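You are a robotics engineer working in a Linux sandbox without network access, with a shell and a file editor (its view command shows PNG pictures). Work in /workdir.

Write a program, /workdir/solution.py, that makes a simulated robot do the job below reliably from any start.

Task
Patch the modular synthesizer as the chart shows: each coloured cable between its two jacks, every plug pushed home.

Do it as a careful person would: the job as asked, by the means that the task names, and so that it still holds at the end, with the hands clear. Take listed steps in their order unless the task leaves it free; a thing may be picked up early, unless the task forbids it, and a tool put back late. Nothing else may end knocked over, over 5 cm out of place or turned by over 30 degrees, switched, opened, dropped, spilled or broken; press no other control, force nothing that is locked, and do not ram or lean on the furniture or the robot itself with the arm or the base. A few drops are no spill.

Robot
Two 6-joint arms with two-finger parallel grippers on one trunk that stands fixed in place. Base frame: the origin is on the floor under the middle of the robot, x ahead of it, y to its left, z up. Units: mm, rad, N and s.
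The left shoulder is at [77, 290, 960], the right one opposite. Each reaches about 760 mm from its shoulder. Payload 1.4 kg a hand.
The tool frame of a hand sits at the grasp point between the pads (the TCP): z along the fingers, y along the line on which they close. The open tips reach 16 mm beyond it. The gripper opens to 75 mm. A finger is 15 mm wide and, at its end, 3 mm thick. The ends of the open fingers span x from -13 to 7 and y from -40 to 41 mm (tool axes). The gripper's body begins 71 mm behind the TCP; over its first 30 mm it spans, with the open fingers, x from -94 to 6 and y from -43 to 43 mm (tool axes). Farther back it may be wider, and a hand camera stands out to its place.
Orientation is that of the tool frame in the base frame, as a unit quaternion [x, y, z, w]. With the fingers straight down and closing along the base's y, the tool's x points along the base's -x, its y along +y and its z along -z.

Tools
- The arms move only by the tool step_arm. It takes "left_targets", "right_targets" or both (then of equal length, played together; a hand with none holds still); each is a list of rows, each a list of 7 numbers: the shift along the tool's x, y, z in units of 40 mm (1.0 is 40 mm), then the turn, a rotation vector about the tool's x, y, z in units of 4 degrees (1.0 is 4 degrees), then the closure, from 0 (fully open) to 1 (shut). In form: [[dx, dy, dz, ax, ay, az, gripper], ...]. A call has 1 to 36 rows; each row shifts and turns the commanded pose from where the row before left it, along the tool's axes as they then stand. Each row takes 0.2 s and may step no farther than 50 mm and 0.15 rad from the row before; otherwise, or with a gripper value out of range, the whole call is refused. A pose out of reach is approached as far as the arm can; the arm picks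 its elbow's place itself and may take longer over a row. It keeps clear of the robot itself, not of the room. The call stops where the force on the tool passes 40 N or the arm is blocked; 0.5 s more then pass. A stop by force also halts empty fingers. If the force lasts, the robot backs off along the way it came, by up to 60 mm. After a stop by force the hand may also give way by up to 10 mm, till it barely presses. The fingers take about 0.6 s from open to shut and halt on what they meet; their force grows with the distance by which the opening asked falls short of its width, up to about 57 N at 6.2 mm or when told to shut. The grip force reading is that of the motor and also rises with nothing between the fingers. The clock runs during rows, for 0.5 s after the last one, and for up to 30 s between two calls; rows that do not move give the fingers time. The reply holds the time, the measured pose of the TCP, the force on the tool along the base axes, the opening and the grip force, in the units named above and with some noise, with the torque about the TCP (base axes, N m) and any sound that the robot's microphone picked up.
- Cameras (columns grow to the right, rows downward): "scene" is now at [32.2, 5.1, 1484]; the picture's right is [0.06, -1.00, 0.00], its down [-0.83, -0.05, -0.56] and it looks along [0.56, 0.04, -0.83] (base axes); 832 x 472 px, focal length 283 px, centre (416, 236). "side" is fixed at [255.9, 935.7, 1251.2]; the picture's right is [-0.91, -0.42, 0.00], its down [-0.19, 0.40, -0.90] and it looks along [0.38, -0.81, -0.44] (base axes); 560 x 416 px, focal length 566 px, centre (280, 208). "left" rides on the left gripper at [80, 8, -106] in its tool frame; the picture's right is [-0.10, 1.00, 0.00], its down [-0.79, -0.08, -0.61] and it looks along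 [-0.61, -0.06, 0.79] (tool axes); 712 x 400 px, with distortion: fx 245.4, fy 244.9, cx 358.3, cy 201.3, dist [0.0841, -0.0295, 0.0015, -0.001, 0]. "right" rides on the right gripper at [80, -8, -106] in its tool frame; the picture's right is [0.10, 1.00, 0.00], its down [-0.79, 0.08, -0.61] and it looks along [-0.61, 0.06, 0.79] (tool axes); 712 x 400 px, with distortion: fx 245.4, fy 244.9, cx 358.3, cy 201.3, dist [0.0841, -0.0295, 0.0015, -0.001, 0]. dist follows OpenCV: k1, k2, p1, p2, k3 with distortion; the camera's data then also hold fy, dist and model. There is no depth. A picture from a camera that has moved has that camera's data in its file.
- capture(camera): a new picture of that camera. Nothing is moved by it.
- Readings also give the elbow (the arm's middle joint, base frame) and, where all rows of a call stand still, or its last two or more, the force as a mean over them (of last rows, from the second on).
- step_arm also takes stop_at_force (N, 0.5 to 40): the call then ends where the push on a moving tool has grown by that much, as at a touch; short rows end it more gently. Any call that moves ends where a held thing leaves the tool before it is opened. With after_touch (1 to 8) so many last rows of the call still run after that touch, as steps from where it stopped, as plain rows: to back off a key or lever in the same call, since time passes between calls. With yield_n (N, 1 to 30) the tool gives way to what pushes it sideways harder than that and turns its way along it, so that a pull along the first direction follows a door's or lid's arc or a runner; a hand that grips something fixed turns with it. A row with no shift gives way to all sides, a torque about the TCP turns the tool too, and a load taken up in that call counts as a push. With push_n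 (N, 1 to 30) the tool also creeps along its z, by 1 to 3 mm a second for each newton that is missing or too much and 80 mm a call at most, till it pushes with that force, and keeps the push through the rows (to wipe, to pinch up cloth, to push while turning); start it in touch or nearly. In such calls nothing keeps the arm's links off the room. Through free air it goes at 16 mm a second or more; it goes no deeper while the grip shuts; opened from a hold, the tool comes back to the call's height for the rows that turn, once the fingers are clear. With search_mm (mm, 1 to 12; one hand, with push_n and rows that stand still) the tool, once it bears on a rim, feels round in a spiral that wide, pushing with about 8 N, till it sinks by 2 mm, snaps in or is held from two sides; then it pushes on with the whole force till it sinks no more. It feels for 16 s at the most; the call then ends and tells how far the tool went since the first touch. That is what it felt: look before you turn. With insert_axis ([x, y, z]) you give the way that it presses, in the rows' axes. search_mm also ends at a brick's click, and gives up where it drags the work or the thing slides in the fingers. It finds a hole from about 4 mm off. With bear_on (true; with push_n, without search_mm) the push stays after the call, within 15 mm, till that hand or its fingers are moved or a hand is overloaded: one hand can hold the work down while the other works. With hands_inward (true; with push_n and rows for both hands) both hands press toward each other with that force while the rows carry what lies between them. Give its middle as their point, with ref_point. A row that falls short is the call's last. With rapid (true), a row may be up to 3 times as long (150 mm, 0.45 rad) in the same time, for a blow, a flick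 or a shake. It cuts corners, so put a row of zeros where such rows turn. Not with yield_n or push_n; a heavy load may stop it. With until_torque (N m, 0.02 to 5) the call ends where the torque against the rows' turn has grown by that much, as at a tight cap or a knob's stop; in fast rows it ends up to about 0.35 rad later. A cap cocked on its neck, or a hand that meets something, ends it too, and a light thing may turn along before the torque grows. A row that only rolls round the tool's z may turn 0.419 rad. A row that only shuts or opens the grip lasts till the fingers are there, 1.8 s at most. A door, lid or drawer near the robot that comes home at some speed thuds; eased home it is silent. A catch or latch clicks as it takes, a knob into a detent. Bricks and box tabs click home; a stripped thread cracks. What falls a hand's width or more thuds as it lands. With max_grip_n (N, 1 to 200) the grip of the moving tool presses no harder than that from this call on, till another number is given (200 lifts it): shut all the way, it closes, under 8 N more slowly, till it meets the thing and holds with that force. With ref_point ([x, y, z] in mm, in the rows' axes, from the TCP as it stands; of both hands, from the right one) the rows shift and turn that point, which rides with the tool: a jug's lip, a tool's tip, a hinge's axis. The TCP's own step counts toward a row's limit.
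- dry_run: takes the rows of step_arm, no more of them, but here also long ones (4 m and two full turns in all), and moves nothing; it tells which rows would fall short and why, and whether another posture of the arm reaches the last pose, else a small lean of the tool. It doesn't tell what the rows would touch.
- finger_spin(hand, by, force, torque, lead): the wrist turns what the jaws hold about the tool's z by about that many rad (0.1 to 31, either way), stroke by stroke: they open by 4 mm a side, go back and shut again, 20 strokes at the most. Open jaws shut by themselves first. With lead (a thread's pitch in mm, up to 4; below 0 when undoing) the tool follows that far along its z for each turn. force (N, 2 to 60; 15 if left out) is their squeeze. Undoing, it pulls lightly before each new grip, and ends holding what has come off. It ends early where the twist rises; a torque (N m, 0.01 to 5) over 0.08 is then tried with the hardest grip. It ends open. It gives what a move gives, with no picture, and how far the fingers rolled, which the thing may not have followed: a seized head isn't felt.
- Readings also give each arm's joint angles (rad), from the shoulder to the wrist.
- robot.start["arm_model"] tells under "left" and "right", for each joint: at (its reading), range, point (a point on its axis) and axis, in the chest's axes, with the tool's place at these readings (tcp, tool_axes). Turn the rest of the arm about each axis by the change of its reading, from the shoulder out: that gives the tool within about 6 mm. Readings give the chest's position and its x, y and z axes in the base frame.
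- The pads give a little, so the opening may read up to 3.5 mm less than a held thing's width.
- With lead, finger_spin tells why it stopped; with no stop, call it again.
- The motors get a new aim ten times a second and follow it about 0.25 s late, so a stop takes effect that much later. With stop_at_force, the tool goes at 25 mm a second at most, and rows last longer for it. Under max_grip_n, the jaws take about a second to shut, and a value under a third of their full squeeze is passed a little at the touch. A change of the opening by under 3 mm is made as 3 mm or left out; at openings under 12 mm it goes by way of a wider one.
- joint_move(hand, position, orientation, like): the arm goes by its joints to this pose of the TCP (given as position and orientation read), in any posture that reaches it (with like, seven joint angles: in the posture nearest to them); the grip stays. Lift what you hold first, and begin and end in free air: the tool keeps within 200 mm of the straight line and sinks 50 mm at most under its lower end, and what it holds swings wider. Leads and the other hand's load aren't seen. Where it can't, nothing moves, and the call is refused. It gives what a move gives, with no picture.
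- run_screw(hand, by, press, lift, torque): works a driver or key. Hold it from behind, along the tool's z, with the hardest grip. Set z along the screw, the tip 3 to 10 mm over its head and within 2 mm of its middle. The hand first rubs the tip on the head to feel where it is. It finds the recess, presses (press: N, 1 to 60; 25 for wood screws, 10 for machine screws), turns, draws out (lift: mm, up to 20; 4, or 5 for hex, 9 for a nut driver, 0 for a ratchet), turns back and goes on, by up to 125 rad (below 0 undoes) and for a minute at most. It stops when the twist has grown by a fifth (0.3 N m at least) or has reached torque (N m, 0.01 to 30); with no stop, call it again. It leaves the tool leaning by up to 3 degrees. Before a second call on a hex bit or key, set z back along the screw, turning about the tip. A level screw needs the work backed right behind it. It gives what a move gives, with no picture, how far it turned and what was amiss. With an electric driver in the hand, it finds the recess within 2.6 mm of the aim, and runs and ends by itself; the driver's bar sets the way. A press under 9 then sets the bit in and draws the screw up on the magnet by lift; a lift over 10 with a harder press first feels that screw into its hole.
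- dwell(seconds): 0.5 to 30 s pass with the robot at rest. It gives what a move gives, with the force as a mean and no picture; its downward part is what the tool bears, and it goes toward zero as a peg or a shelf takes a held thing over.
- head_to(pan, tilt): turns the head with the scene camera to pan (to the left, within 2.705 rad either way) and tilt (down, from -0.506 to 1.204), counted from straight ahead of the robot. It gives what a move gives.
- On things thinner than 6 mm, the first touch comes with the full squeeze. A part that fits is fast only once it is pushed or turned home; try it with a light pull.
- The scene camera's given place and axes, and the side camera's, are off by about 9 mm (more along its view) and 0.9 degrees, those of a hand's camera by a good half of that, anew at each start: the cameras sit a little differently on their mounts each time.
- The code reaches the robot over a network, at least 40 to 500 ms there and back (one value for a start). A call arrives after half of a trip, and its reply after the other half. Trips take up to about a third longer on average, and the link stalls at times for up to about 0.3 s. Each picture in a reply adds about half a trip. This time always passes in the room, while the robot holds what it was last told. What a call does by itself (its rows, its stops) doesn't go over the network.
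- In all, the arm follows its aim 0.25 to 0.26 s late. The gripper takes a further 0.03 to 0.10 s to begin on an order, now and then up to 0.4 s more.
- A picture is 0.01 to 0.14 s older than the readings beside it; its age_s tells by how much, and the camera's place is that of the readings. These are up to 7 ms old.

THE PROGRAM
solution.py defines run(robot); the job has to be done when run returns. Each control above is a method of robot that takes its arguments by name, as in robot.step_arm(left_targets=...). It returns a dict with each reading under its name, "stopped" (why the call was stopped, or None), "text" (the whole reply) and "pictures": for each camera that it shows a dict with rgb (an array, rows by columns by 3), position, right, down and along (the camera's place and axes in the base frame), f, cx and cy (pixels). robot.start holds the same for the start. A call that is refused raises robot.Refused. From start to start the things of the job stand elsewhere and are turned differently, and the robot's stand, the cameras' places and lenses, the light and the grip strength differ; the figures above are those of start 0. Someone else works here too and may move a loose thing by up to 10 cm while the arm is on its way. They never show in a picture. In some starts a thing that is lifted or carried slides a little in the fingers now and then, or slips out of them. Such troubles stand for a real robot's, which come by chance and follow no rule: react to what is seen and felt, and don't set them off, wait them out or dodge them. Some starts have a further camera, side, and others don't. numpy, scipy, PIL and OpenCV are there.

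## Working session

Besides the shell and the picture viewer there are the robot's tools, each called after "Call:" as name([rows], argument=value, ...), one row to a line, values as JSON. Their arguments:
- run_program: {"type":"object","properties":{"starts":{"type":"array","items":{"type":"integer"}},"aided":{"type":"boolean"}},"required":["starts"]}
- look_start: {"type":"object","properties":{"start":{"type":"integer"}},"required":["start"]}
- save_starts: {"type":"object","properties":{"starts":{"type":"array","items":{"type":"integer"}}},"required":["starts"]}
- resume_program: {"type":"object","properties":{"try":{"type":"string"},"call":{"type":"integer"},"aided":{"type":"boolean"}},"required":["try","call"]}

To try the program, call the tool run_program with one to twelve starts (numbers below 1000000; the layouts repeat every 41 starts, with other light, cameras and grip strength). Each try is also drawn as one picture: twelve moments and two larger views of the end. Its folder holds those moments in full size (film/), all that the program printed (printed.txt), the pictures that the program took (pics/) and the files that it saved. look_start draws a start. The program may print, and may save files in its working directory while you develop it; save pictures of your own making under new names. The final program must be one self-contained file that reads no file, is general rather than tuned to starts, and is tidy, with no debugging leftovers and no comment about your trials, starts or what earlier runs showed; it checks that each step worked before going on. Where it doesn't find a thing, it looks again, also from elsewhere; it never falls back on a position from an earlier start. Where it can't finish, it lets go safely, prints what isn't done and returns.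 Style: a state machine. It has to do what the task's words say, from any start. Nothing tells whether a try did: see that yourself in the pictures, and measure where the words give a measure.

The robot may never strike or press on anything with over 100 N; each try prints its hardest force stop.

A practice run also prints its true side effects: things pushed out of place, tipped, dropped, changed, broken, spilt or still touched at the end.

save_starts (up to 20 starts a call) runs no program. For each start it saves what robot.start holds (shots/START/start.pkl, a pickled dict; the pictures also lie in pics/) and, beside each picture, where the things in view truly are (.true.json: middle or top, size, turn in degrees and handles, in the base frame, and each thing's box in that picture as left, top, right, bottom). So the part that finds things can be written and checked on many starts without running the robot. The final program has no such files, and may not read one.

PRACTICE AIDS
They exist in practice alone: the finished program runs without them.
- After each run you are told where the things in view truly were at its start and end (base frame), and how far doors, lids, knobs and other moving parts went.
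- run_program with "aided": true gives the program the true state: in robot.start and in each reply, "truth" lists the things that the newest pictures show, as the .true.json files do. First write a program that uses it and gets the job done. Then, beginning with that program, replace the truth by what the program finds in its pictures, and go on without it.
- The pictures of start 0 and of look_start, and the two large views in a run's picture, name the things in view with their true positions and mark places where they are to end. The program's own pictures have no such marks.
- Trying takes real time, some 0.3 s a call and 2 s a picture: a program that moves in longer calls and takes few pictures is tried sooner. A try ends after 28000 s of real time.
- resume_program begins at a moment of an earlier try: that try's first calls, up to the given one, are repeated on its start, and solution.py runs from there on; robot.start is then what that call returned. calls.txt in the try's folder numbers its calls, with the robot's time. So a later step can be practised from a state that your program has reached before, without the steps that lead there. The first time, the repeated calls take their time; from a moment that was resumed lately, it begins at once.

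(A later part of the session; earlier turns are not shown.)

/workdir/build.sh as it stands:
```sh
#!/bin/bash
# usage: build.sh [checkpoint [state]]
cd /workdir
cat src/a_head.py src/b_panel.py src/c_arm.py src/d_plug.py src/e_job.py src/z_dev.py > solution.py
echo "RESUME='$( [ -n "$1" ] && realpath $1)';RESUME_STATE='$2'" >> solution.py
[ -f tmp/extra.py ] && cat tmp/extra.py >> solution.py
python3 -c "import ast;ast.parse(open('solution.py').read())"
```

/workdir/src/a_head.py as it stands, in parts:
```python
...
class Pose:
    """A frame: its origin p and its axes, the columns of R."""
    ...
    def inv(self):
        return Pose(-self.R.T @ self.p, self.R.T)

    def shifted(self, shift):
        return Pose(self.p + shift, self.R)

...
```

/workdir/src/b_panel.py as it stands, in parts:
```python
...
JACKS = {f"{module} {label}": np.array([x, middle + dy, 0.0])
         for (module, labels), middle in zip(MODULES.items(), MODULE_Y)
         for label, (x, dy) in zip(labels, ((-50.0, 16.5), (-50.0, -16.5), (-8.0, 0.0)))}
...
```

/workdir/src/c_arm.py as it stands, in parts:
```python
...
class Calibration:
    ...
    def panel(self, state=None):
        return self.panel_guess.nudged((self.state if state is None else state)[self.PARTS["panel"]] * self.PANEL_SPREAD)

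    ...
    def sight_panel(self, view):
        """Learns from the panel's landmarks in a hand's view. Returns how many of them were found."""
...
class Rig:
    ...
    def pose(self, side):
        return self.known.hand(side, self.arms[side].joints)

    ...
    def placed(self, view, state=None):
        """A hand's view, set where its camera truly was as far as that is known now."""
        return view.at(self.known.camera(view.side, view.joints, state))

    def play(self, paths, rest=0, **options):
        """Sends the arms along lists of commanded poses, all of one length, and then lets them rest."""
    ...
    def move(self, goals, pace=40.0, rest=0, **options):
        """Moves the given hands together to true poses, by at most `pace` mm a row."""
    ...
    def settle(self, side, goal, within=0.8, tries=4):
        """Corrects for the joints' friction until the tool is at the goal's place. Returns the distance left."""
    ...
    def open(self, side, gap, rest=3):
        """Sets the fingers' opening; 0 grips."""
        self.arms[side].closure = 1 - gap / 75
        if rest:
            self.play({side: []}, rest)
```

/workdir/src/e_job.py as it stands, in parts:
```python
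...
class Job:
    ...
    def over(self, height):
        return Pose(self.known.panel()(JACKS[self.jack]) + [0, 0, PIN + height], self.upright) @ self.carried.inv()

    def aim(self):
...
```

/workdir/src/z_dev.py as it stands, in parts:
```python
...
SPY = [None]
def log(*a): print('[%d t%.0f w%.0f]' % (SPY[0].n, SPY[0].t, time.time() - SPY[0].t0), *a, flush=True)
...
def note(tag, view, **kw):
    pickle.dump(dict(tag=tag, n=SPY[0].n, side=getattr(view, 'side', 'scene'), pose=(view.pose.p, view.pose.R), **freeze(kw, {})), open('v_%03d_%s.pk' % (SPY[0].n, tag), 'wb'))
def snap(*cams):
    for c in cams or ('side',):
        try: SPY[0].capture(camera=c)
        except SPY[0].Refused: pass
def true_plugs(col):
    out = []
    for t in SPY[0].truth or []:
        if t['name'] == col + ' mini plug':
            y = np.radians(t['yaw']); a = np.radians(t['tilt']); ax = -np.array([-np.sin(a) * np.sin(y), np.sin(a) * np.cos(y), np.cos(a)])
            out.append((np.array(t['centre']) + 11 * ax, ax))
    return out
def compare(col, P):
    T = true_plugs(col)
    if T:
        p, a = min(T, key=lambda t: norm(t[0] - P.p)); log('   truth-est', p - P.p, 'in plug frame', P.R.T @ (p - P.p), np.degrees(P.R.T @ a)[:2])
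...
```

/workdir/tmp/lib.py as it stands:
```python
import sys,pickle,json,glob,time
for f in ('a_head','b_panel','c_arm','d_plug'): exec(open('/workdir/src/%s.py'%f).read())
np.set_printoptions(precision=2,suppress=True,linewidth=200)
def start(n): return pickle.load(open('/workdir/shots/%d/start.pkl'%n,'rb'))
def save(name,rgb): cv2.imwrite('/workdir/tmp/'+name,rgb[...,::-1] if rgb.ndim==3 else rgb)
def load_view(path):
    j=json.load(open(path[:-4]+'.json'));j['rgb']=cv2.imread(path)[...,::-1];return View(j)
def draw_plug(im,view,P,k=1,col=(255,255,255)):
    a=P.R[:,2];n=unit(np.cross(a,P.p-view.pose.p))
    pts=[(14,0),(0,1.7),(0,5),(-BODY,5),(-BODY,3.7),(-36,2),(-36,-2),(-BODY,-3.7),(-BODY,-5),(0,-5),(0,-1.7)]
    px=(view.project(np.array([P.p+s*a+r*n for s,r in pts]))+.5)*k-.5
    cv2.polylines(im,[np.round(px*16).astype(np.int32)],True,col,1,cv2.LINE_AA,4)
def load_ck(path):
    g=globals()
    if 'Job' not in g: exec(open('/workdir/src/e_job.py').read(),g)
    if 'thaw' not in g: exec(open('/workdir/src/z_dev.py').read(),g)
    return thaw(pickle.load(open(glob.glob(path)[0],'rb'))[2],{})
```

View /workdir/tmp/a.png

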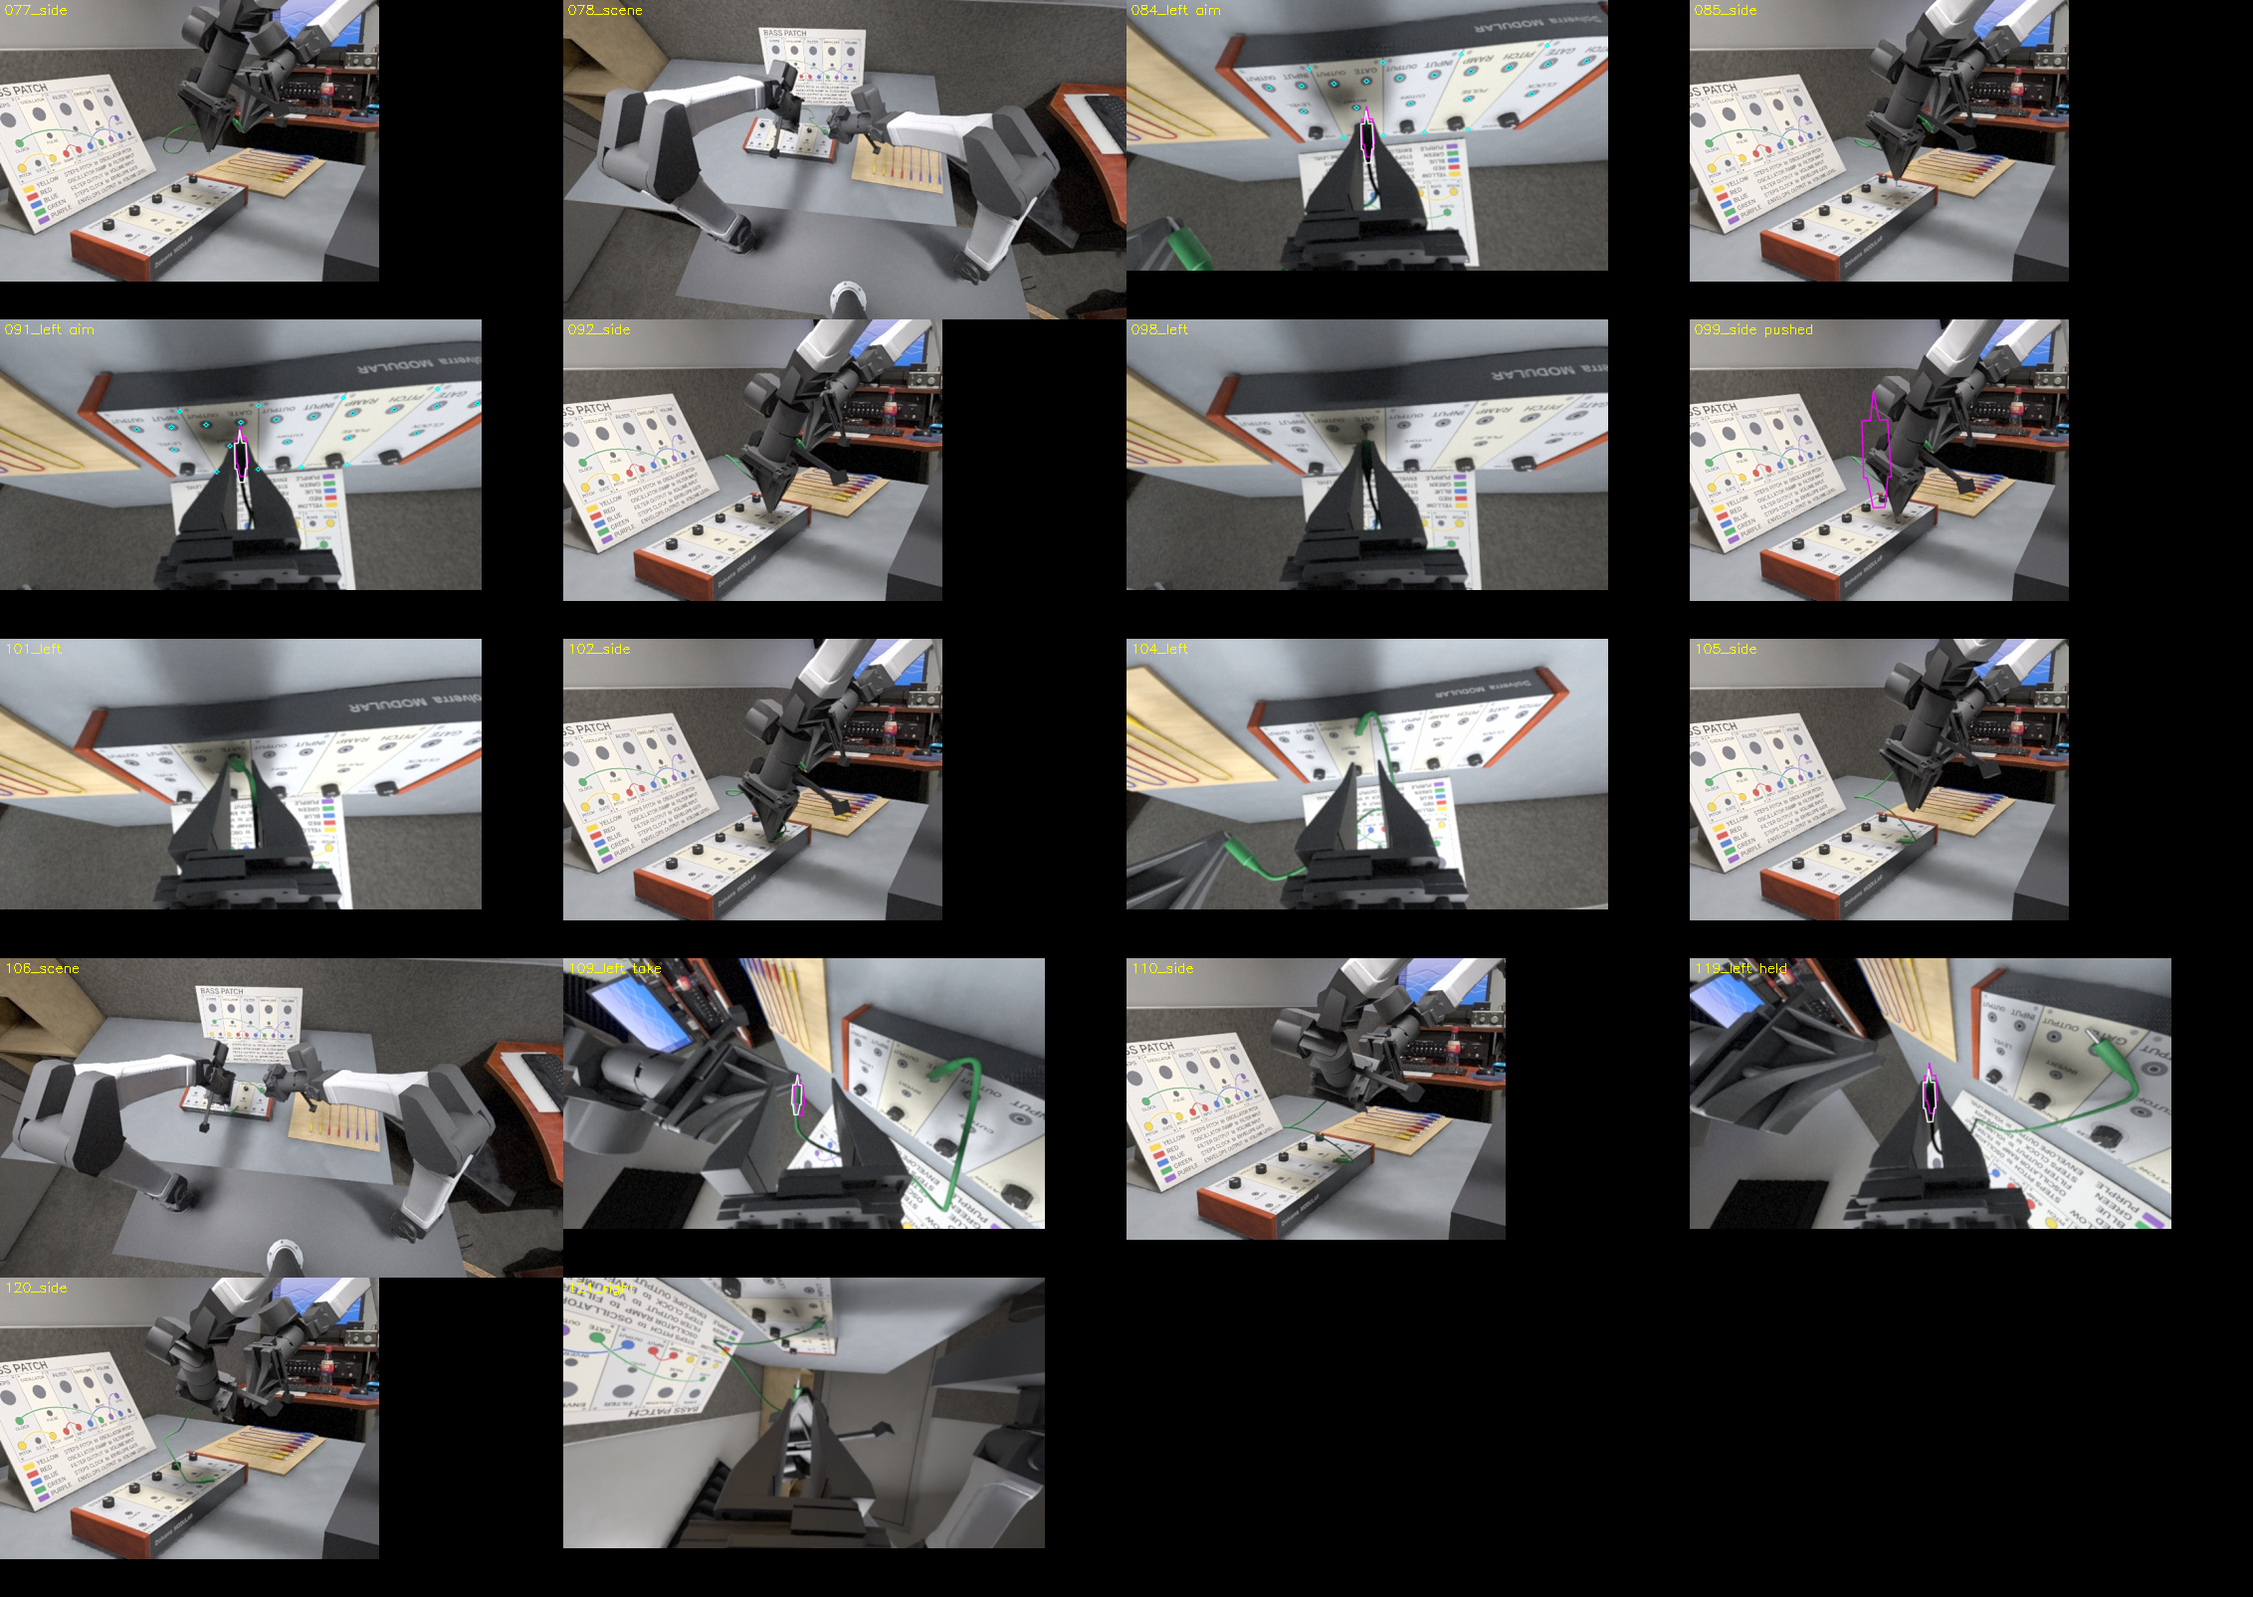

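```bash
cd /workdir && N=1 G=0.6 python3 tmp/show.py 16 50 145 5 4 left 305,110,405,260
```

```text
12 (1800, 2000, 3)
```

View /workdir/tmp/a.png

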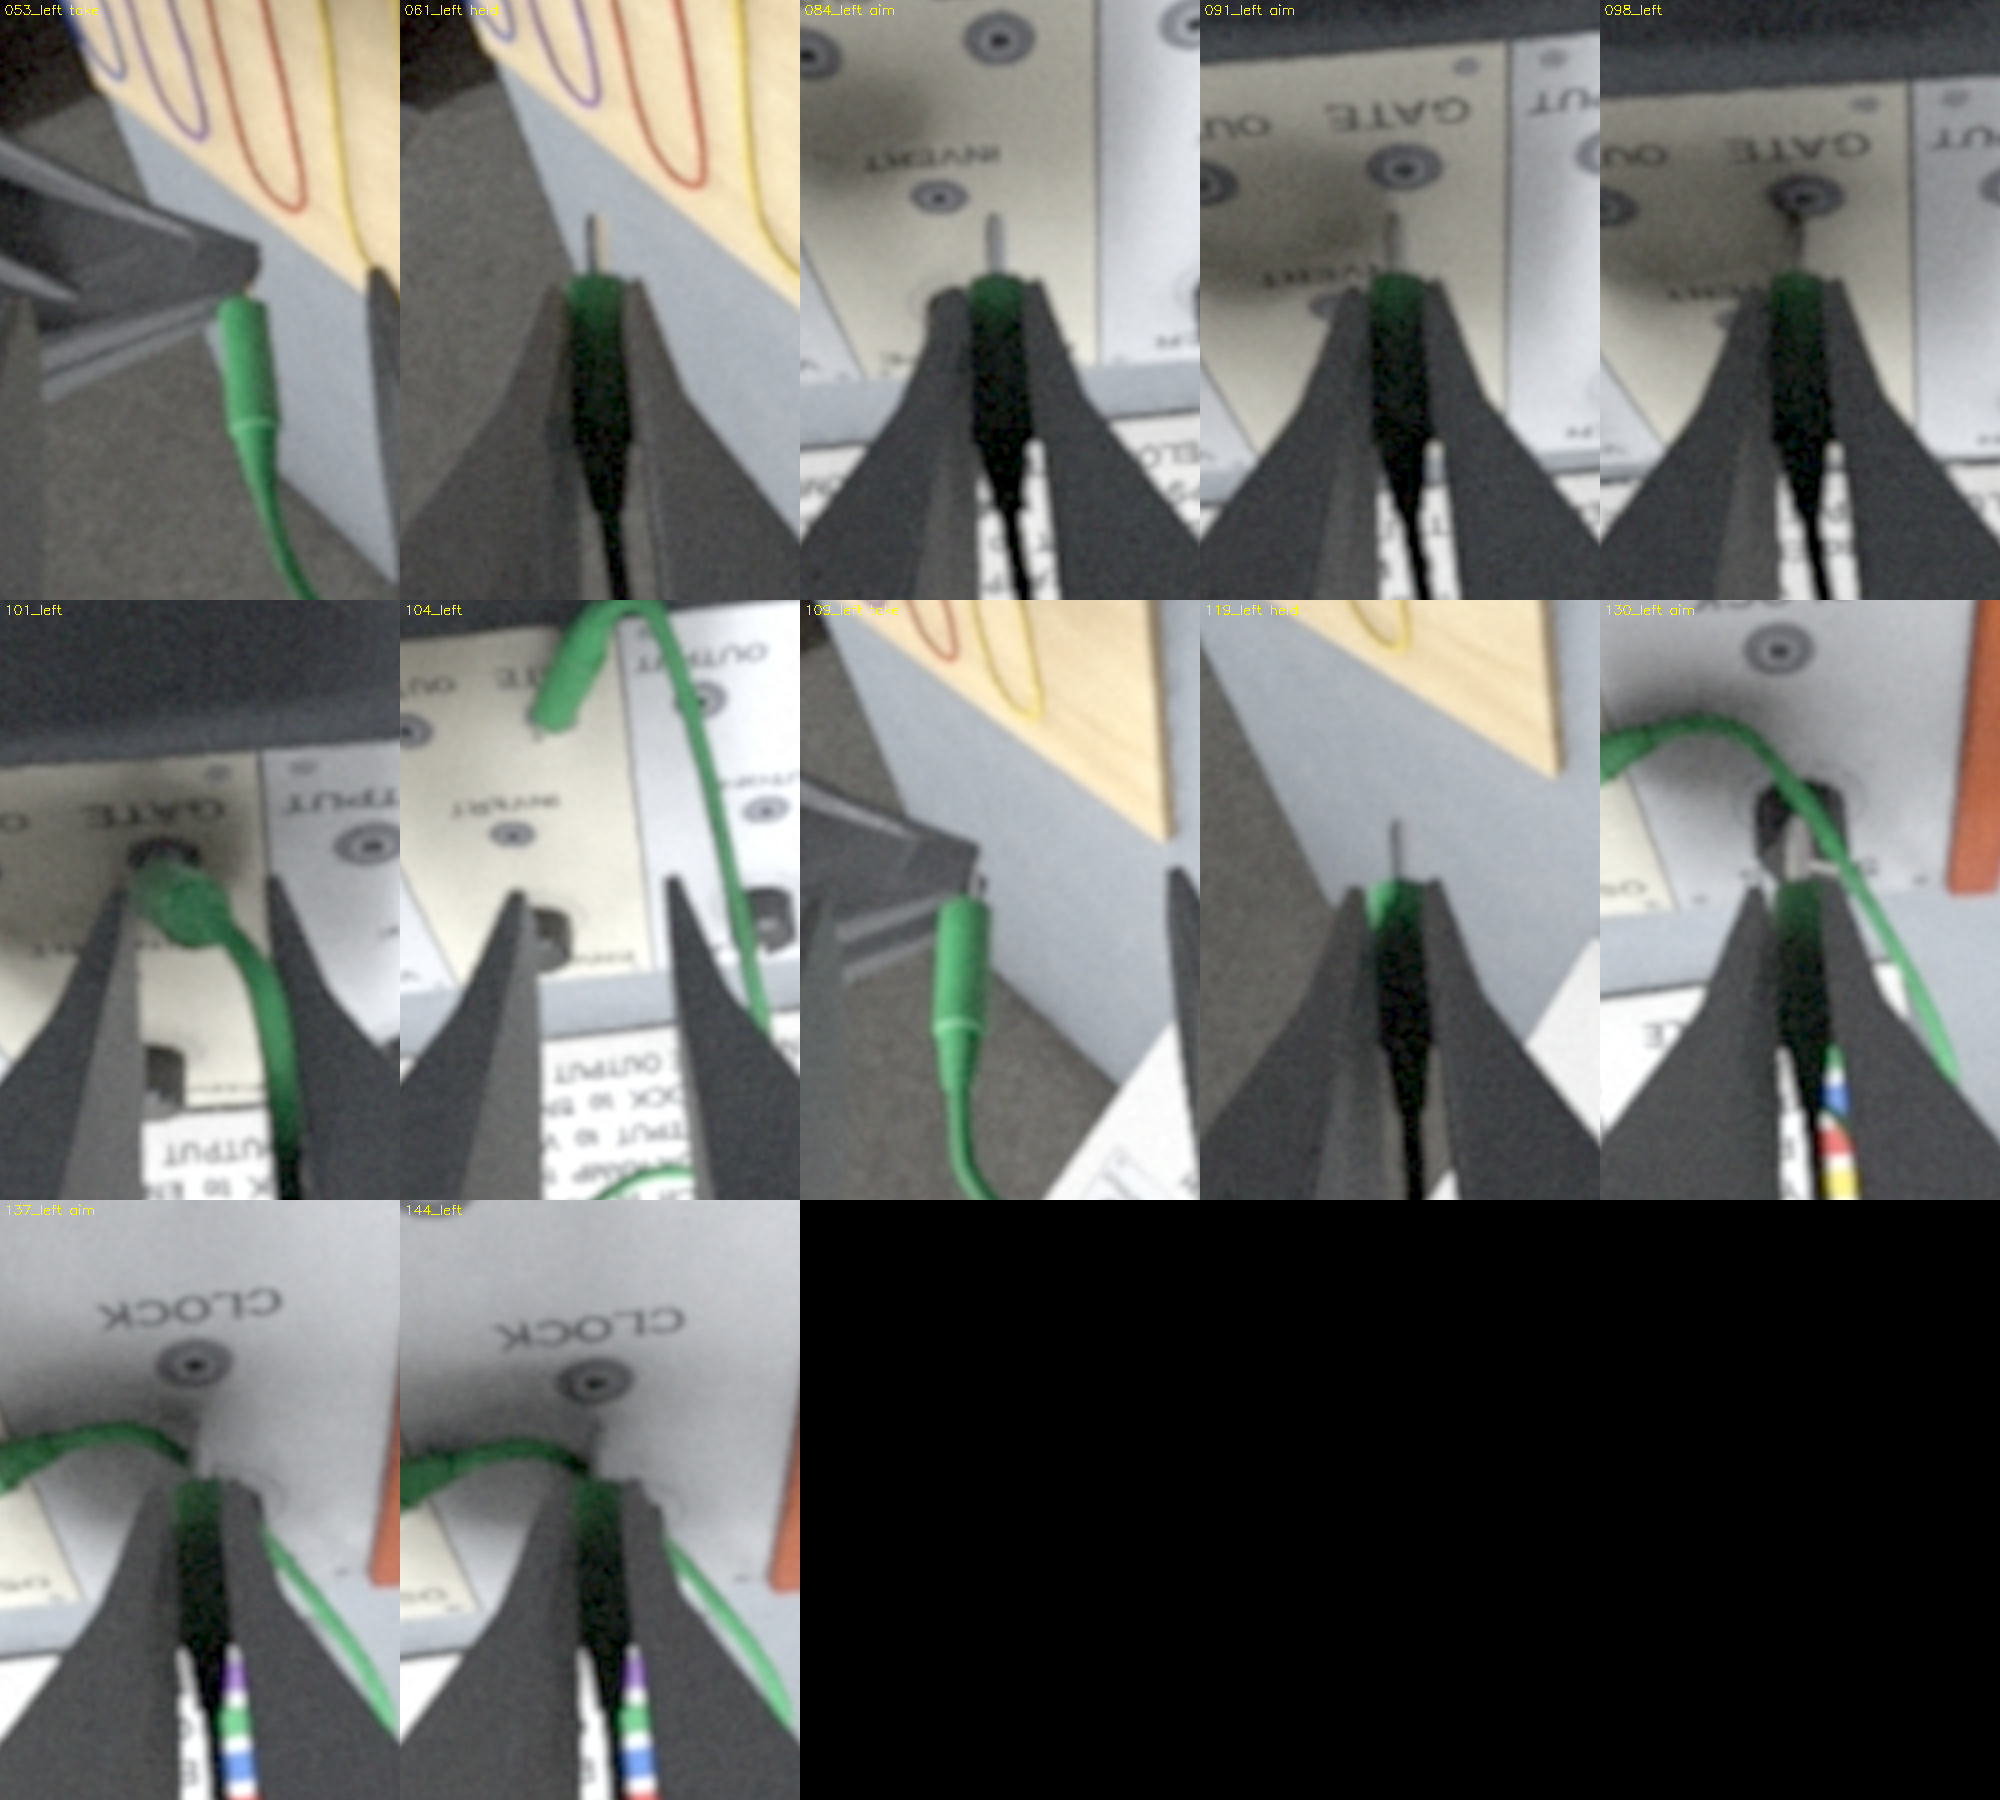

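```bash
cd /workdir && cat > tmp/extra.py <<'EOF'
VERBOSE = False
def push(self):
    rig = self.rig; L = rig.arms["left"]
    self.carried = self.carried @ Pose([-3.5, -1.9, -1.2])
    def show(tag):
        p = self.known.panel().inv() @ rig.pose("left") @ self.carried
        log(tag, "root", p.p - JACKS[self.jack], "axis", p.R[:, 2], L.force, L.gap)
    def look(tag):
        view = rig.look("left"); self.known.sight_panel(view); view = rig.placed(view)
        note(tag, view, guess=rig.pose("left") @ self.carried); show(tag); snap(); compare(self.colour, rig.pose("left") @ self.carried)
    axis = [float(v) for v in self.carried.R[:, 2]]
    log(rig.settle("left", self.over(3), 0.5)); look("above")
    rig.play({"left": []}, 10, push_n=12, search_mm=4, insert_axis=axis)
    L.aim = L.reading
    look("12N")
    for n in (18, 24, 30):
        rig.play({"left": []}, 10, push_n=n, insert_axis=axis)
        L.aim = L.reading
        look("%dN" % n)
    rig.open("left", 20, 4)
    look("open"); log(SPY[0].truth)
    rig.move({"left": rig.pose("left").shifted([-30, 0, 70])}, pace=20, rest=1)
    look("away"); log(true_plugs(self.colour))
Job.push = push
EOF
./build.sh runs/016_start3/ck_096*; tail -5 runs/016_start3/calls.txt; sed -n 55,64p runs/016_start3/calls.txt
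```

```text
151 274.8 s capture
152 275.4 s capture
153 280.1 s step_arm
154 280.4 s capture
155 280.9 s capture
55 121.8 s step_arm
56 123.0 s step_arm
57 124.2 s step_arm
58 126.1 s step_arm
59 127.7 s step_arm
60 129.6 s step_arm
61 129.8 s capture
62 130.5 s capture
63 131.0 s capture
64 134.2 s step_arm
```

Call:
resume_program(try="runs/016_start3", call=96, aided=true)

```text
start 3: the program ran to its end; ended at 208 s after 24 calls; force stops 1, the hardest at 40 N; side effects: modular green b is still touched; picture: runs/017_start3/film.png
truly, at the start (base frame, mm): yellow synth cable middle [476.0, -87.0, 751.0]; yellow mini plug middle [367.0, -61.0, 754.0], turned -94.0 degrees; yellow mini plug middle [364.0, -97.0, 754.0], turned -94.0 degrees; red synth cable middle [471.0, -157.0, 751.0]; red mini plug middle [361.0, -131.0, 754.0], turned -94.0 degrees; red mini plug middle [359.0, -167.0, 754.0], turned -94.0 degrees; blue synth cable middle [461.0, -297.0, 751.0]; blue mini plug middle [351.0, -271.0, 754.0], turned -94.0 degrees; blue mini plug middle [349.0, -307.0, 754.0], turned -94.0 degrees; green synth cable middle [481.0, -18.0, 751.0]; green mini plug middle [372.0, 8.0, 754.0], turned -94.0 degrees; green mini plug middle [369.0, -27.0, 754.0], turned -94.0 degrees; purple synth cable middle [466.0, -227.0, 751.0]; purple mini plug middle [356.0, -201.0, 754.0], turned -94.0 degrees; purple mini plug middle [354.0, -237.0, 754.0], turned -94.0 degrees; modular gain knob middle [499.0, 143.0, 796.0], turned to 218.0 degrees (shut 0.0, open 270.0)
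truly, at the end (base frame, mm): yellow synth cable middle [476.0, -87.0, 751.0]; yellow mini plug middle [367.0, -61.0, 754.0], turned -94.0 degrees; yellow mini plug middle [364.0, -97.0, 754.0], turned -94.0 degrees; red synth cable middle [471.0, -157.0, 751.0]; red mini plug middle [362.0, -131.0, 754.0], turned -94.0 degrees; red mini plug middle [359.0, -167.0, 754.0], turned -94.0 degrees; blue synth cable middle [461.0, -297.0, 751.0]; blue mini plug middle [351.0, -271.0, 754.0], turned -94.0 degrees; blue mini plug middle [349.0, -307.0, 754.0], turned -94.0 degrees; green synth cable middle [476.0, 196.0, 889.0]; green mini plug middle [416.0, 229.0, 799.0], turned -15.0 degrees; green mini plug middle [406.0, 118.0, 920.0], turned 36.0 degrees; purple synth cable middle [466.0, -227.0, 751.0]; purple mini plug middle [356.0, -201.0, 754.0], turned -94.0 degrees; purple mini plug middle [354.0, -237.0, 754.0], turned -94.0 degrees; modular decay knob middle [501.0, 209.0, 796.0], turned to 181.0 degrees (shut 0.0, open 270.0)
truly, parts that move: modular gain knob turns from 0 (shut) to 270 (open) degrees: 218 at the start, 218 to 218 on the way, 218 at the end; modular decay knob turns from 0 (shut) to 270 (open) degrees: 181 at the start, 181 to 181 on the way, 181 at the end
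97.0, 754.0], 'size': [10.0, 10.0, 50.0], 'yaw': -94.0, 'tilt': 90, 'foot_top_z': [749.0, 759.0]}, {'name': 'red synth cable', 'centre': [471.0, -157.0, 751.0], 'corners': [[544.0, -176.0, 751.0], [546.0, -149.0, 751.0], [384.0, -133.0, 754.0], [382.0, -169.0, 754.0]], 'top_z': 754.0}, {'name': 'red mini plug', 'centre': [362.0, -131.0, 754.0], 'size': [10.0, 10.0, 50.0], 'yaw': -94.0, 'tilt': 90, 'foot_top_z': [749.0, 759.0]}, {'name': 'red mini plug', 'centre': [359.0, -167.0, 754.0], 'size': [10.0, 10.0, 50.0], 'yaw': -94.0, 'tilt': 90, 'foot_top_z': [749.0, 759.0]}, {'name': 'blue synth cable', 'centre': [461.0, -297.0, 751.0], 'corners': [[534.0, -315.0, 751.0], [536.0, -289.0, 751.0], [374.0, -273.0, 754.0], [372.0, -308.0, 754.0]], 'top_z': 754.0}, {'name': 'blue mini plug', 'centre': [351.0, -271.0, 754.0], 'size': [10.0, 10.0, 50.0], 'yaw': -94.0, 'tilt': 90, 'foot_top_z': [749.0, 759.0]}, {'name': 'blue mini plug', 'centre': [349.0, -307.0, 754.0], 'size': [10.0, 10.0, 50.0], 'yaw': -94.0, 'tilt': 90, 'foot_top_z': [749.0, 759.0]}, {'name': 'green synth cable', 'centre': [476.0, 196.0, 891.0], 'corners': [[411.0, 134.0, 935.0], [544.0, 185.0, 885.0], [534.0, 207.0, 897.0], [416.0, 230.0, 826.0]], 'top_z': 946.0}, {'name': 'green mini plug', 'centre': [416.0, 229.0, 799.0], 'size': [10.0, 10.0, 50.0], 'yaw': -15.0, 'tilt': 0, 'foot_top_z': [774.0, 824.0]}, {'name': 'green mini plug', 'centre': [406.0, 118.0, 920.0], 'size': [10.0, 10.0, 50.0], 'yaw': 36.0, 'tilt': 49, 'foot_top_z': [899.0, 942.0]}, {'name': 'purple synth cable', 'centre': [466.0, -227.0, 751.0], 'corners': [[539.0, -246.0, 751.0], [541.0, -219.0, 751.0], [379.0, -203.0, 754.0], [377.0, -239.0, 754.0]], 'top_z': 754.0}, {'name': 'purple mini plug', 'centre': [356.0, -201.0, 754.0], 'size': [10.0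, 10.0, 50.0], 'yaw': -94.0, 'tilt': 90, 'foot_top_z': [749.0, 759.0]}, {'name': 'purple mini plug', 'centre': [354.0, -237.0, 754.0], 'size': [10.0, 10.0, 50.0], 'yaw': -94.0, 'tilt': 90, 'foot_top_z': [749.0, 759.0]}, {'name': 'modular synthesizer', 'centre': [468.0, 277.0, 765.0], 'size': [358.0, 156.0, 51.0], 'yaw': -92.0, 'tilt': 0, 'foot_top_z': [740.0, 791.0]}]
[119 t207 w32] away root [-29.46  -1.72  63.28] axis [ 0.01 -0.02 -1.  ] [-0.2  0.  -1.7] 19.7
[120 t207 w32]    truth-est [ 29.24  -1.27 -63.28] in plug frame [-28.62   1.05  63.57] [0.58 1.06]
[120 t207 w32] [(array([416., 229., 788.]), array([-0., -0., -1.])), (array([411.02, 111.08, 913.08]), array([ 0.46, -0.63, -0.63]))]
```

```bash
cd /workdir && cut -c1-260 runs/017_start3/printed.txt; G=0.6 python3 tmp/show.py 17 96 125 4 3 left 275,90,435,260
```

```text
[96 t0 w0] ===== push
[100 t184 w4] 1.09086717274749
[101 t184 w5] above root [ 0.53  0.01 17.26] axis [ 0.   -0.02 -1.  ] [ 2.2 -1.3 -0.4] 8.8
[102 t184 w6]    truth-est [-0.04 -1.15 -0.26] in plug frame [ 0.01 -1.14  0.28] [ 0.38 -0.01]
   #103 step_arm {'push_n': 12, 'search_mm': 4, 'insert_axis': [0.4172251726221517, -0.006268036360320601, 0.9087815287793877]} ['the left tool went since the first touch: [-0.1, 0.0, -7.1]', 'heard: snap', 'stopped in row 10 (left hand): it sank and bears aga
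[104 t189 w10] 12N root [-0.43 -0.4   0.92] axis [ 0.01 -0.02 -1.  ] [-2.2  0.4  2.9] 8.8
[105 t189 w11]    truth-est [-0.06 -1.77  0.08] in plug frame [ 0.   -1.77 -0.04] [0.63 0.2 ]
[107 t193 w15] 18N root [-0.97 -0.21 -2.56] axis [ 0.   -0.02 -1.  ] [-5.8  0.5 22.2] 8.8
[108 t193 w16]    truth-est [ 0.46 -1.98  2.56] in plug frame [-0.54 -2.02 -2.52] [0.47 0.12]
[110 t197 w20] 24N root [-1.04 -0.79 -2.6 ] axis [ 0.   -0.02 -1.  ] [-7.7  0.7 23.9] 8.8
[111 t197 w21]    truth-est [ 0.56 -1.41  2.6 ] in plug frame [-0.62 -1.43 -2.58] [0.49 0.11]
[113 t201 w25] 30N root [-2.72 -0.28 -6.53] axis [-0.   -0.02 -1.  ] [-8.6  1.1 29.8] 8.8
[114 t201 w26]    truth-est [ 2.22 -1.97  6.53] in plug frame [-2.26 -2.01 -6.5 ] [ 0.03 -0.  ]
   #115 step_arm {} ['stopped in row 1 (left hand): the force on the tool passed its limit at 40 N (the readings are from after the stop); the commanded pose is now the measured one']
[116 t204 w28] open root [ 0.6  -0.63 -2.62] axis [ 0.01 -0.02 -1.  ] [-3.9  1.8 11.2] 18.9
[117 t204 w29]    truth-est [-0.87 -1.3   2.62] in plug frame [ 0.8  -1.37 -2.61] [0.59 0.92]
[117 t204 w29] [{'name': 'yellow synth cable', 'centre': [476.0, -87.0, 751.0], 'corners': [[549.0, -106.0, 751.0], [551.0, -80.0, 751.0], [389.0, -63.0, 754.0], [387.0, -99.0, 754.0]], 'top_z': 754.0}, {'name': 'yellow mini plug', 'centre': [367.0, -61.0, 754
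[119 t207 w32] away root [-29.46  -1.72  63.28] axis [ 0.01 -0.02 -1.  ] [-0.2  0.  -1.7] 19.7
[120 t207 w32]    truth-est [ 29.24  -1.27 -63.28] in plug frame [-28.62   1.05  63.57] [0.58 1.06]
[120 t207 w32] [(array([416., 229., 788.]), array([-0., -0., -1.])), (array([411.02, 111.08, 913.08]), array([ 0.46, -0.63, -0.63]))]
7 (1020, 1920, 3)
```

View /workdir/tmp/a.png

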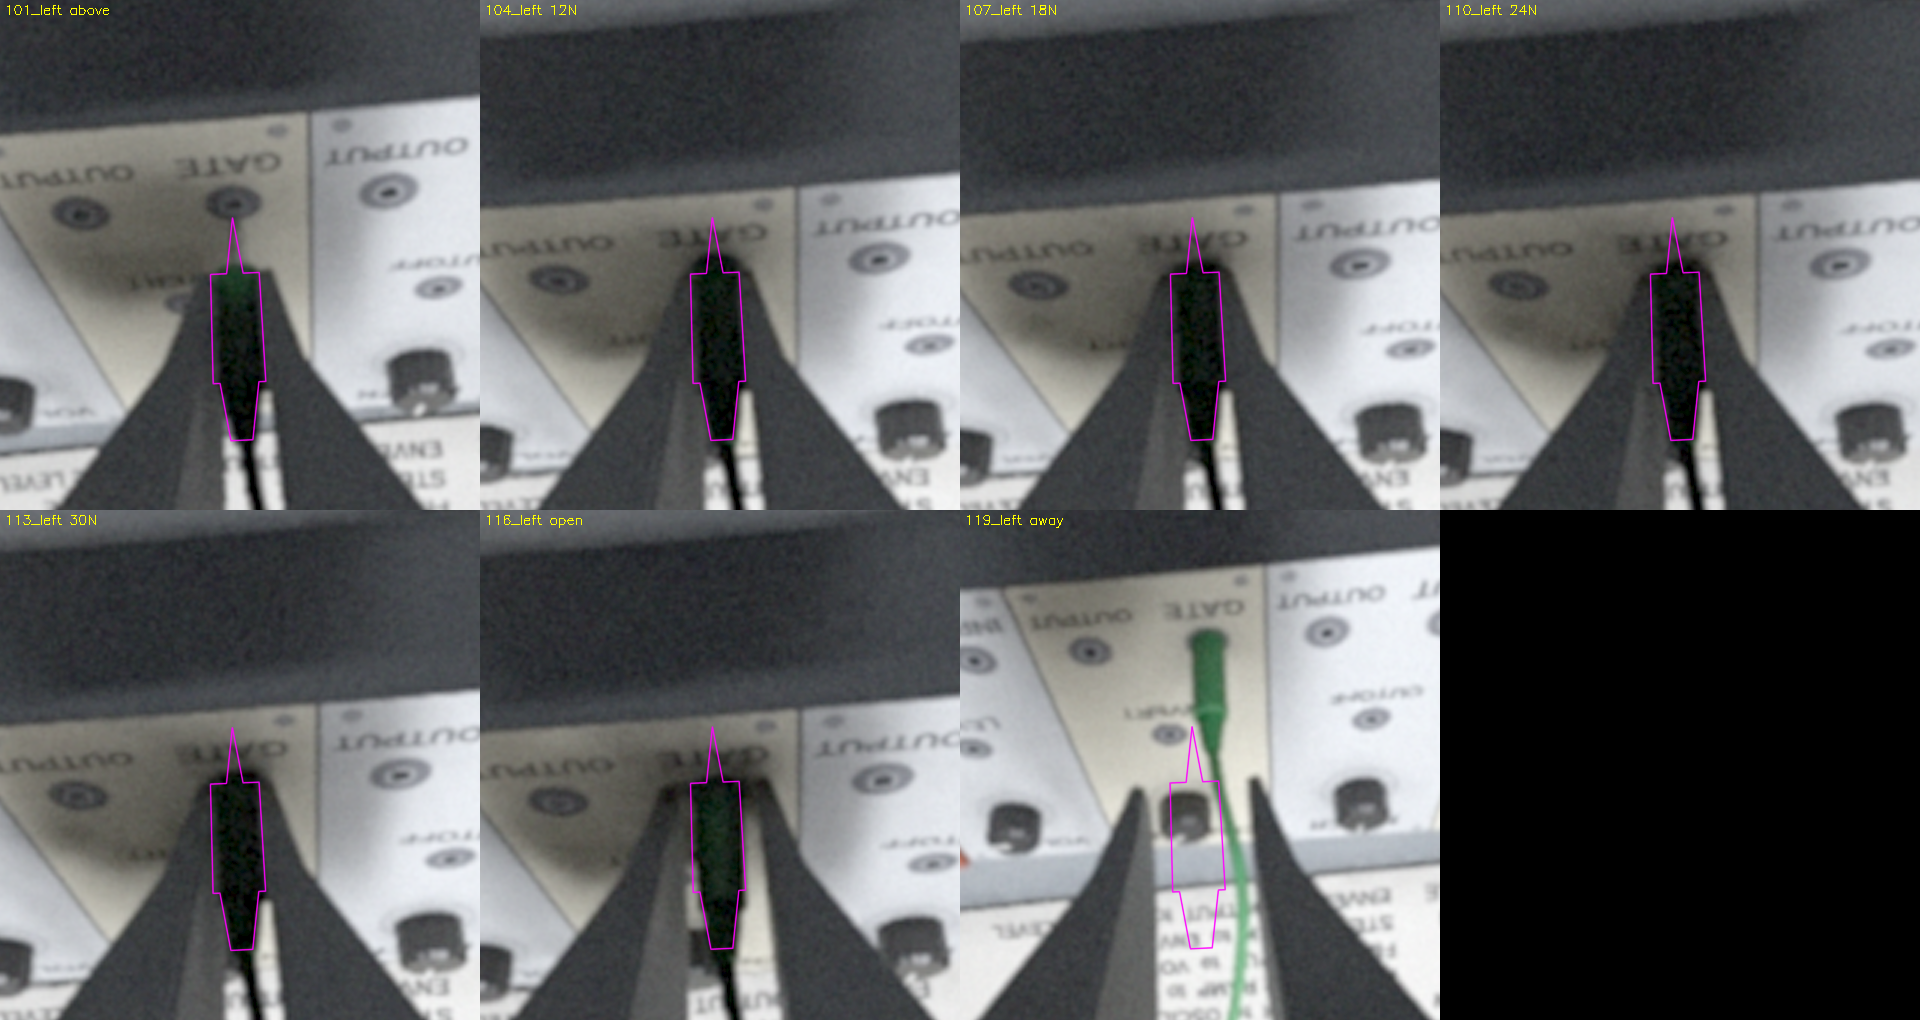

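```bash
cd /workdir && grep -n "#103" runs/017_start3/printed.txt; cat > tmp/extra.py <<'EOF'
VERBOSE = False
def push(self):
    rig = self.rig; L = rig.arms["left"]
    self.carried = self.carried @ Pose([-3.5, -1.9, -1.2])
    def show(tag):
        p = self.known.panel().inv() @ rig.pose("left") @ self.carried
        log(tag, "root", p.p - JACKS[self.jack], "axis", p.R[:, 2], L.force, L.gap)
    axis = [float(v) for v in self.carried.R[:, 2]]
    for off, w in (((2,0),4),((0,2),4),((-3,0),4),((0,-3),6),((4,0),6),((0,4),8),((-5,0),8),((5,-2),12),((0,0),4)):
        log("----", off, w)
        goal = self.over(3).shifted([*off, 0])
        rig.move({"left": goal}, pace=10, rest=2)
        rig.settle("left", goal, 0.6); show("above")
        r = rig.play({"left": []}, 10, push_n=15, search_mm=w, insert_axis=axis)
        L.aim = L.reading
        show("pushed")
        for i in range(3):
            rig.play({"left": [L.aim.shifted([0, 0, 5 * i]) for i in range(1, 3)]}, 1); show("pull")
        view = rig.look("left"); note("x", view, guess=rig.pose("left") @ self.carried); snap(); compare(self.colour, rig.pose("left") @ self.carried)
Job.push = push
EOF
./build.sh runs/016_start3/ck_096*
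```

```text
5:   #103 step_arm {'push_n': 12, 'search_mm': 4, 'insert_axis': [0.4172251726221517, -0.006268036360320601, 0.9087815287793877]} ['the left tool went since the first touch: [-0.1, 0.0, -7.1]', 'heard: snap', 'stopped in row 10 (left hand): it sank and bears again, or is held from two sides; the commanded pose is now the measured one']
```

Call:
resume_program(try="runs/016_start3", call=96, aided=true)

```text
start 3: the program ran to its end; ended at 430 s after 98 calls; force stops 0; side effects: modular green a is still touched; modular green cable is still touched; picture: runs/018_start3/film.png
truly, at the start (base frame, mm): yellow synth cable middle [476.0, -87.0, 751.0]; yellow mini plug middle [367.0, -61.0, 754.0], turned -94.0 degrees; yellow mini plug middle [364.0, -97.0, 754.0], turned -94.0 degrees; red synth cable middle [471.0, -157.0, 751.0]; red mini plug middle [361.0, -131.0, 754.0], turned -94.0 degrees; red mini plug middle [359.0, -167.0, 754.0], turned -94.0 degrees; blue synth cable middle [461.0, -297.0, 751.0]; blue mini plug middle [351.0, -271.0, 754.0], turned -94.0 degrees; blue mini plug middle [349.0, -307.0, 754.0], turned -94.0 degrees; green synth cable middle [481.0, -18.0, 751.0]; green mini plug middle [372.0, 8.0, 754.0], turned -94.0 degrees; green mini plug middle [369.0, -27.0, 754.0], turned -94.0 degrees; purple synth cable middle [466.0, -227.0, 751.0]; purple mini plug middle [356.0, -201.0, 754.0], turned -94.0 degrees; purple mini plug middle [354.0, -237.0, 754.0], turned -94.0 degrees; modular gain knob middle [499.0, 143.0, 796.0], turned to 218.0 degrees (shut 0.0, open 270.0)
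truly, at the end (base frame, mm): yellow synth cable middle [476.0, -87.0, 751.0]; yellow mini plug middle [367.0, -61.0, 754.0], turned -94.0 degrees; yellow mini plug middle [364.0, -97.0, 754.0], turned -94.0 degrees; red synth cable middle [471.0, -157.0, 751.0]; red mini plug middle [362.0, -131.0, 754.0], turned -94.0 degrees; red mini plug middle [359.0, -167.0, 754.0], turned -94.0 degrees; blue synth cable middle [461.0, -297.0, 751.0]; blue mini plug middle [351.0, -271.0, 754.0], turned -94.0 degrees; blue mini plug middle [349.0, -307.0, 754.0], turned -94.0 degrees; green synth cable middle [493.0, 214.0, 819.0]; green mini plug middle [422.0, 233.0, 829.0], turned -15.0 degrees; green mini plug middle [407.0, 127.0, 793.0], turned -31.0 degrees; purple synth cable middle [466.0, -227.0, 751.0]; purple mini plug middle [356.0, -201.0, 754.0], turned -94.0 degrees; purple mini plug middle [354.0, -237.0, 754.0], turned -94.0 degrees; modular decay knob middle [501.0, 209.0, 796.0], turned to 181.0 degrees (shut 0.0, open 270.0)
truly, parts that move: modular gain knob turns from 0 (shut) to 270 (open) degrees: 218 at the start, 218 to 218 on the way, 218 at the end; modular decay knob turns from 0 (shut) to 270 (open) degrees: 181 at the start, 181 to 181 on the way, 181 at the end
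-8.44 -5.4  34.67] axis [ 0.    0.01 -1.  ] [ 0.4  0.2 -0.8] 8.8
[161 t338 w128]    truth-est [ 0.7  -0.62 -0.45] in plug frame [-0.72 -0.59  0.45] [ 0.51 -2.37]
[161 t338 w128] ---- (-5, 0) 8
[166 t346 w133] above root [-4.21 -0.07 16.66] axis [ 0.   -0.01 -1.  ] [ 2.5 -1.4 -1.5] 8.8
   #167 step_arm {'push_n': 15, 'search_mm': 8, 'insert_axis': [0.4172251726221517, -0.006268036360320601, 0.9087815287793877]} ['the left tool went since the first touch: [2.2, 0.3, 0.1]']
[167 t364 w147] pushed root [-2.92  0.58 12.53] axis [ 0.01 -0.07 -1.  ] [-6.6 -1.1 12.9] 8.8
[168 t365 w149] pull root [-2.25  9.91 17.22] axis [ 0.01 -0.02 -1.  ] [ 1.5 -0.6 -1.8] 8.8
[169 t367 w150] pull root [-1.61  9.73 27.02] axis [ 0.01 -0.02 -1.  ] [ 1.  -0.3 -2.6] 8.8
[170 t368 w151] pull root [-0.72  9.05 37.3 ] axis [ 0.01 -0.02 -1.  ] [ 0.5  0.3 -1.3] 8.8
[172 t368 w152]    truth-est [ 0.37 -1.73 -0.3 ] in plug frame [-0.43 -1.71  0.34] [ 0.93 -1.05]
[172 t368 w152] ---- (5, -2) 12
[177 t376 w158] above root [ 6.93 -2.14 16.64] axis [ 0.01  0.01 -1.  ] [ 1.5 -0.1 -1.6] 8.8
   #178 step_arm {'push_n': 15, 'search_mm': 12, 'insert_axis': [0.4172251726221517, -0.006268036360320601, 0.9087815287793877]} ['the left tool went since the first touch: [3.1, -6.1, -0.3]']
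[178 t394 w173] pushed root [ 9.04 -7.31 12.95] axis [ 0.06  0.02 -1.  ] [2.2 0.  4. ] 8.8
[179 t395 w174] pull root [-0.95 -7.9  16.96] axis [ 0.01  0.01 -1.  ] [-0.4 -0.7 -1.9] 8.8
[180 t397 w175] pull root [-1.37 -7.82 26.55] axis [ 0.01  0.01 -1.  ] [-0.3  0.2 -1.1] 8.8
[181 t398 w176] pull root [-1.11 -7.35 36.54] axis [ 0.01  0.01 -1.  ] [-0.2 -0.4 -1.7] 8.8
[183 t398 w178]    truth-est [ 0.76 -2.26 -0.23] in plug frame [-0.82 -2.24  0.22] [ 0.95 -1.53]
[183 t398 w178] ---- (0, 0) 4
[188 t406 w183] above root [ 1.25 -0.43 16.97] axis [ 0.   -0.01 -1.  ] [ 0.6 -0.1  0.2] 8.8
   #189 step_arm {'push_n': 15, 'search_mm': 4, 'insert_axis': [0.4172251726221517, -0.006268036360320601, 0.9087815287793877]} ['the left tool went since the first touch: [0.0, 0.7, -2.1]']
[189 t424 w198] pushed root [0.24 0.75 2.92] axis [-0.   -0.03 -1.  ] [-5.2 -0.8  7.6] 8.8
[190 t426 w200] pull root [0.64 0.84 9.1 ] axis [-0.   -0.02 -1.  ] [-0.1 -0.9 -4.8] 8.8
[191 t427 w201] pull root [ 4.27  3.7  20.24] axis [ 0.01 -0.01 -1.  ] [ 1.3  0.7 -1.9] 8.8
[192 t428 w202] pull root [ 5.81  2.95 29.94] axis [ 0.02 -0.01 -1.  ] [ 1.   1.  -1.2] 8.8
[194 t428 w203]    truth-est [ 0.14 -1.12  0.03] in plug frame [-0.18 -1.11 -0.01] [ 1.03 -0.38]
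```

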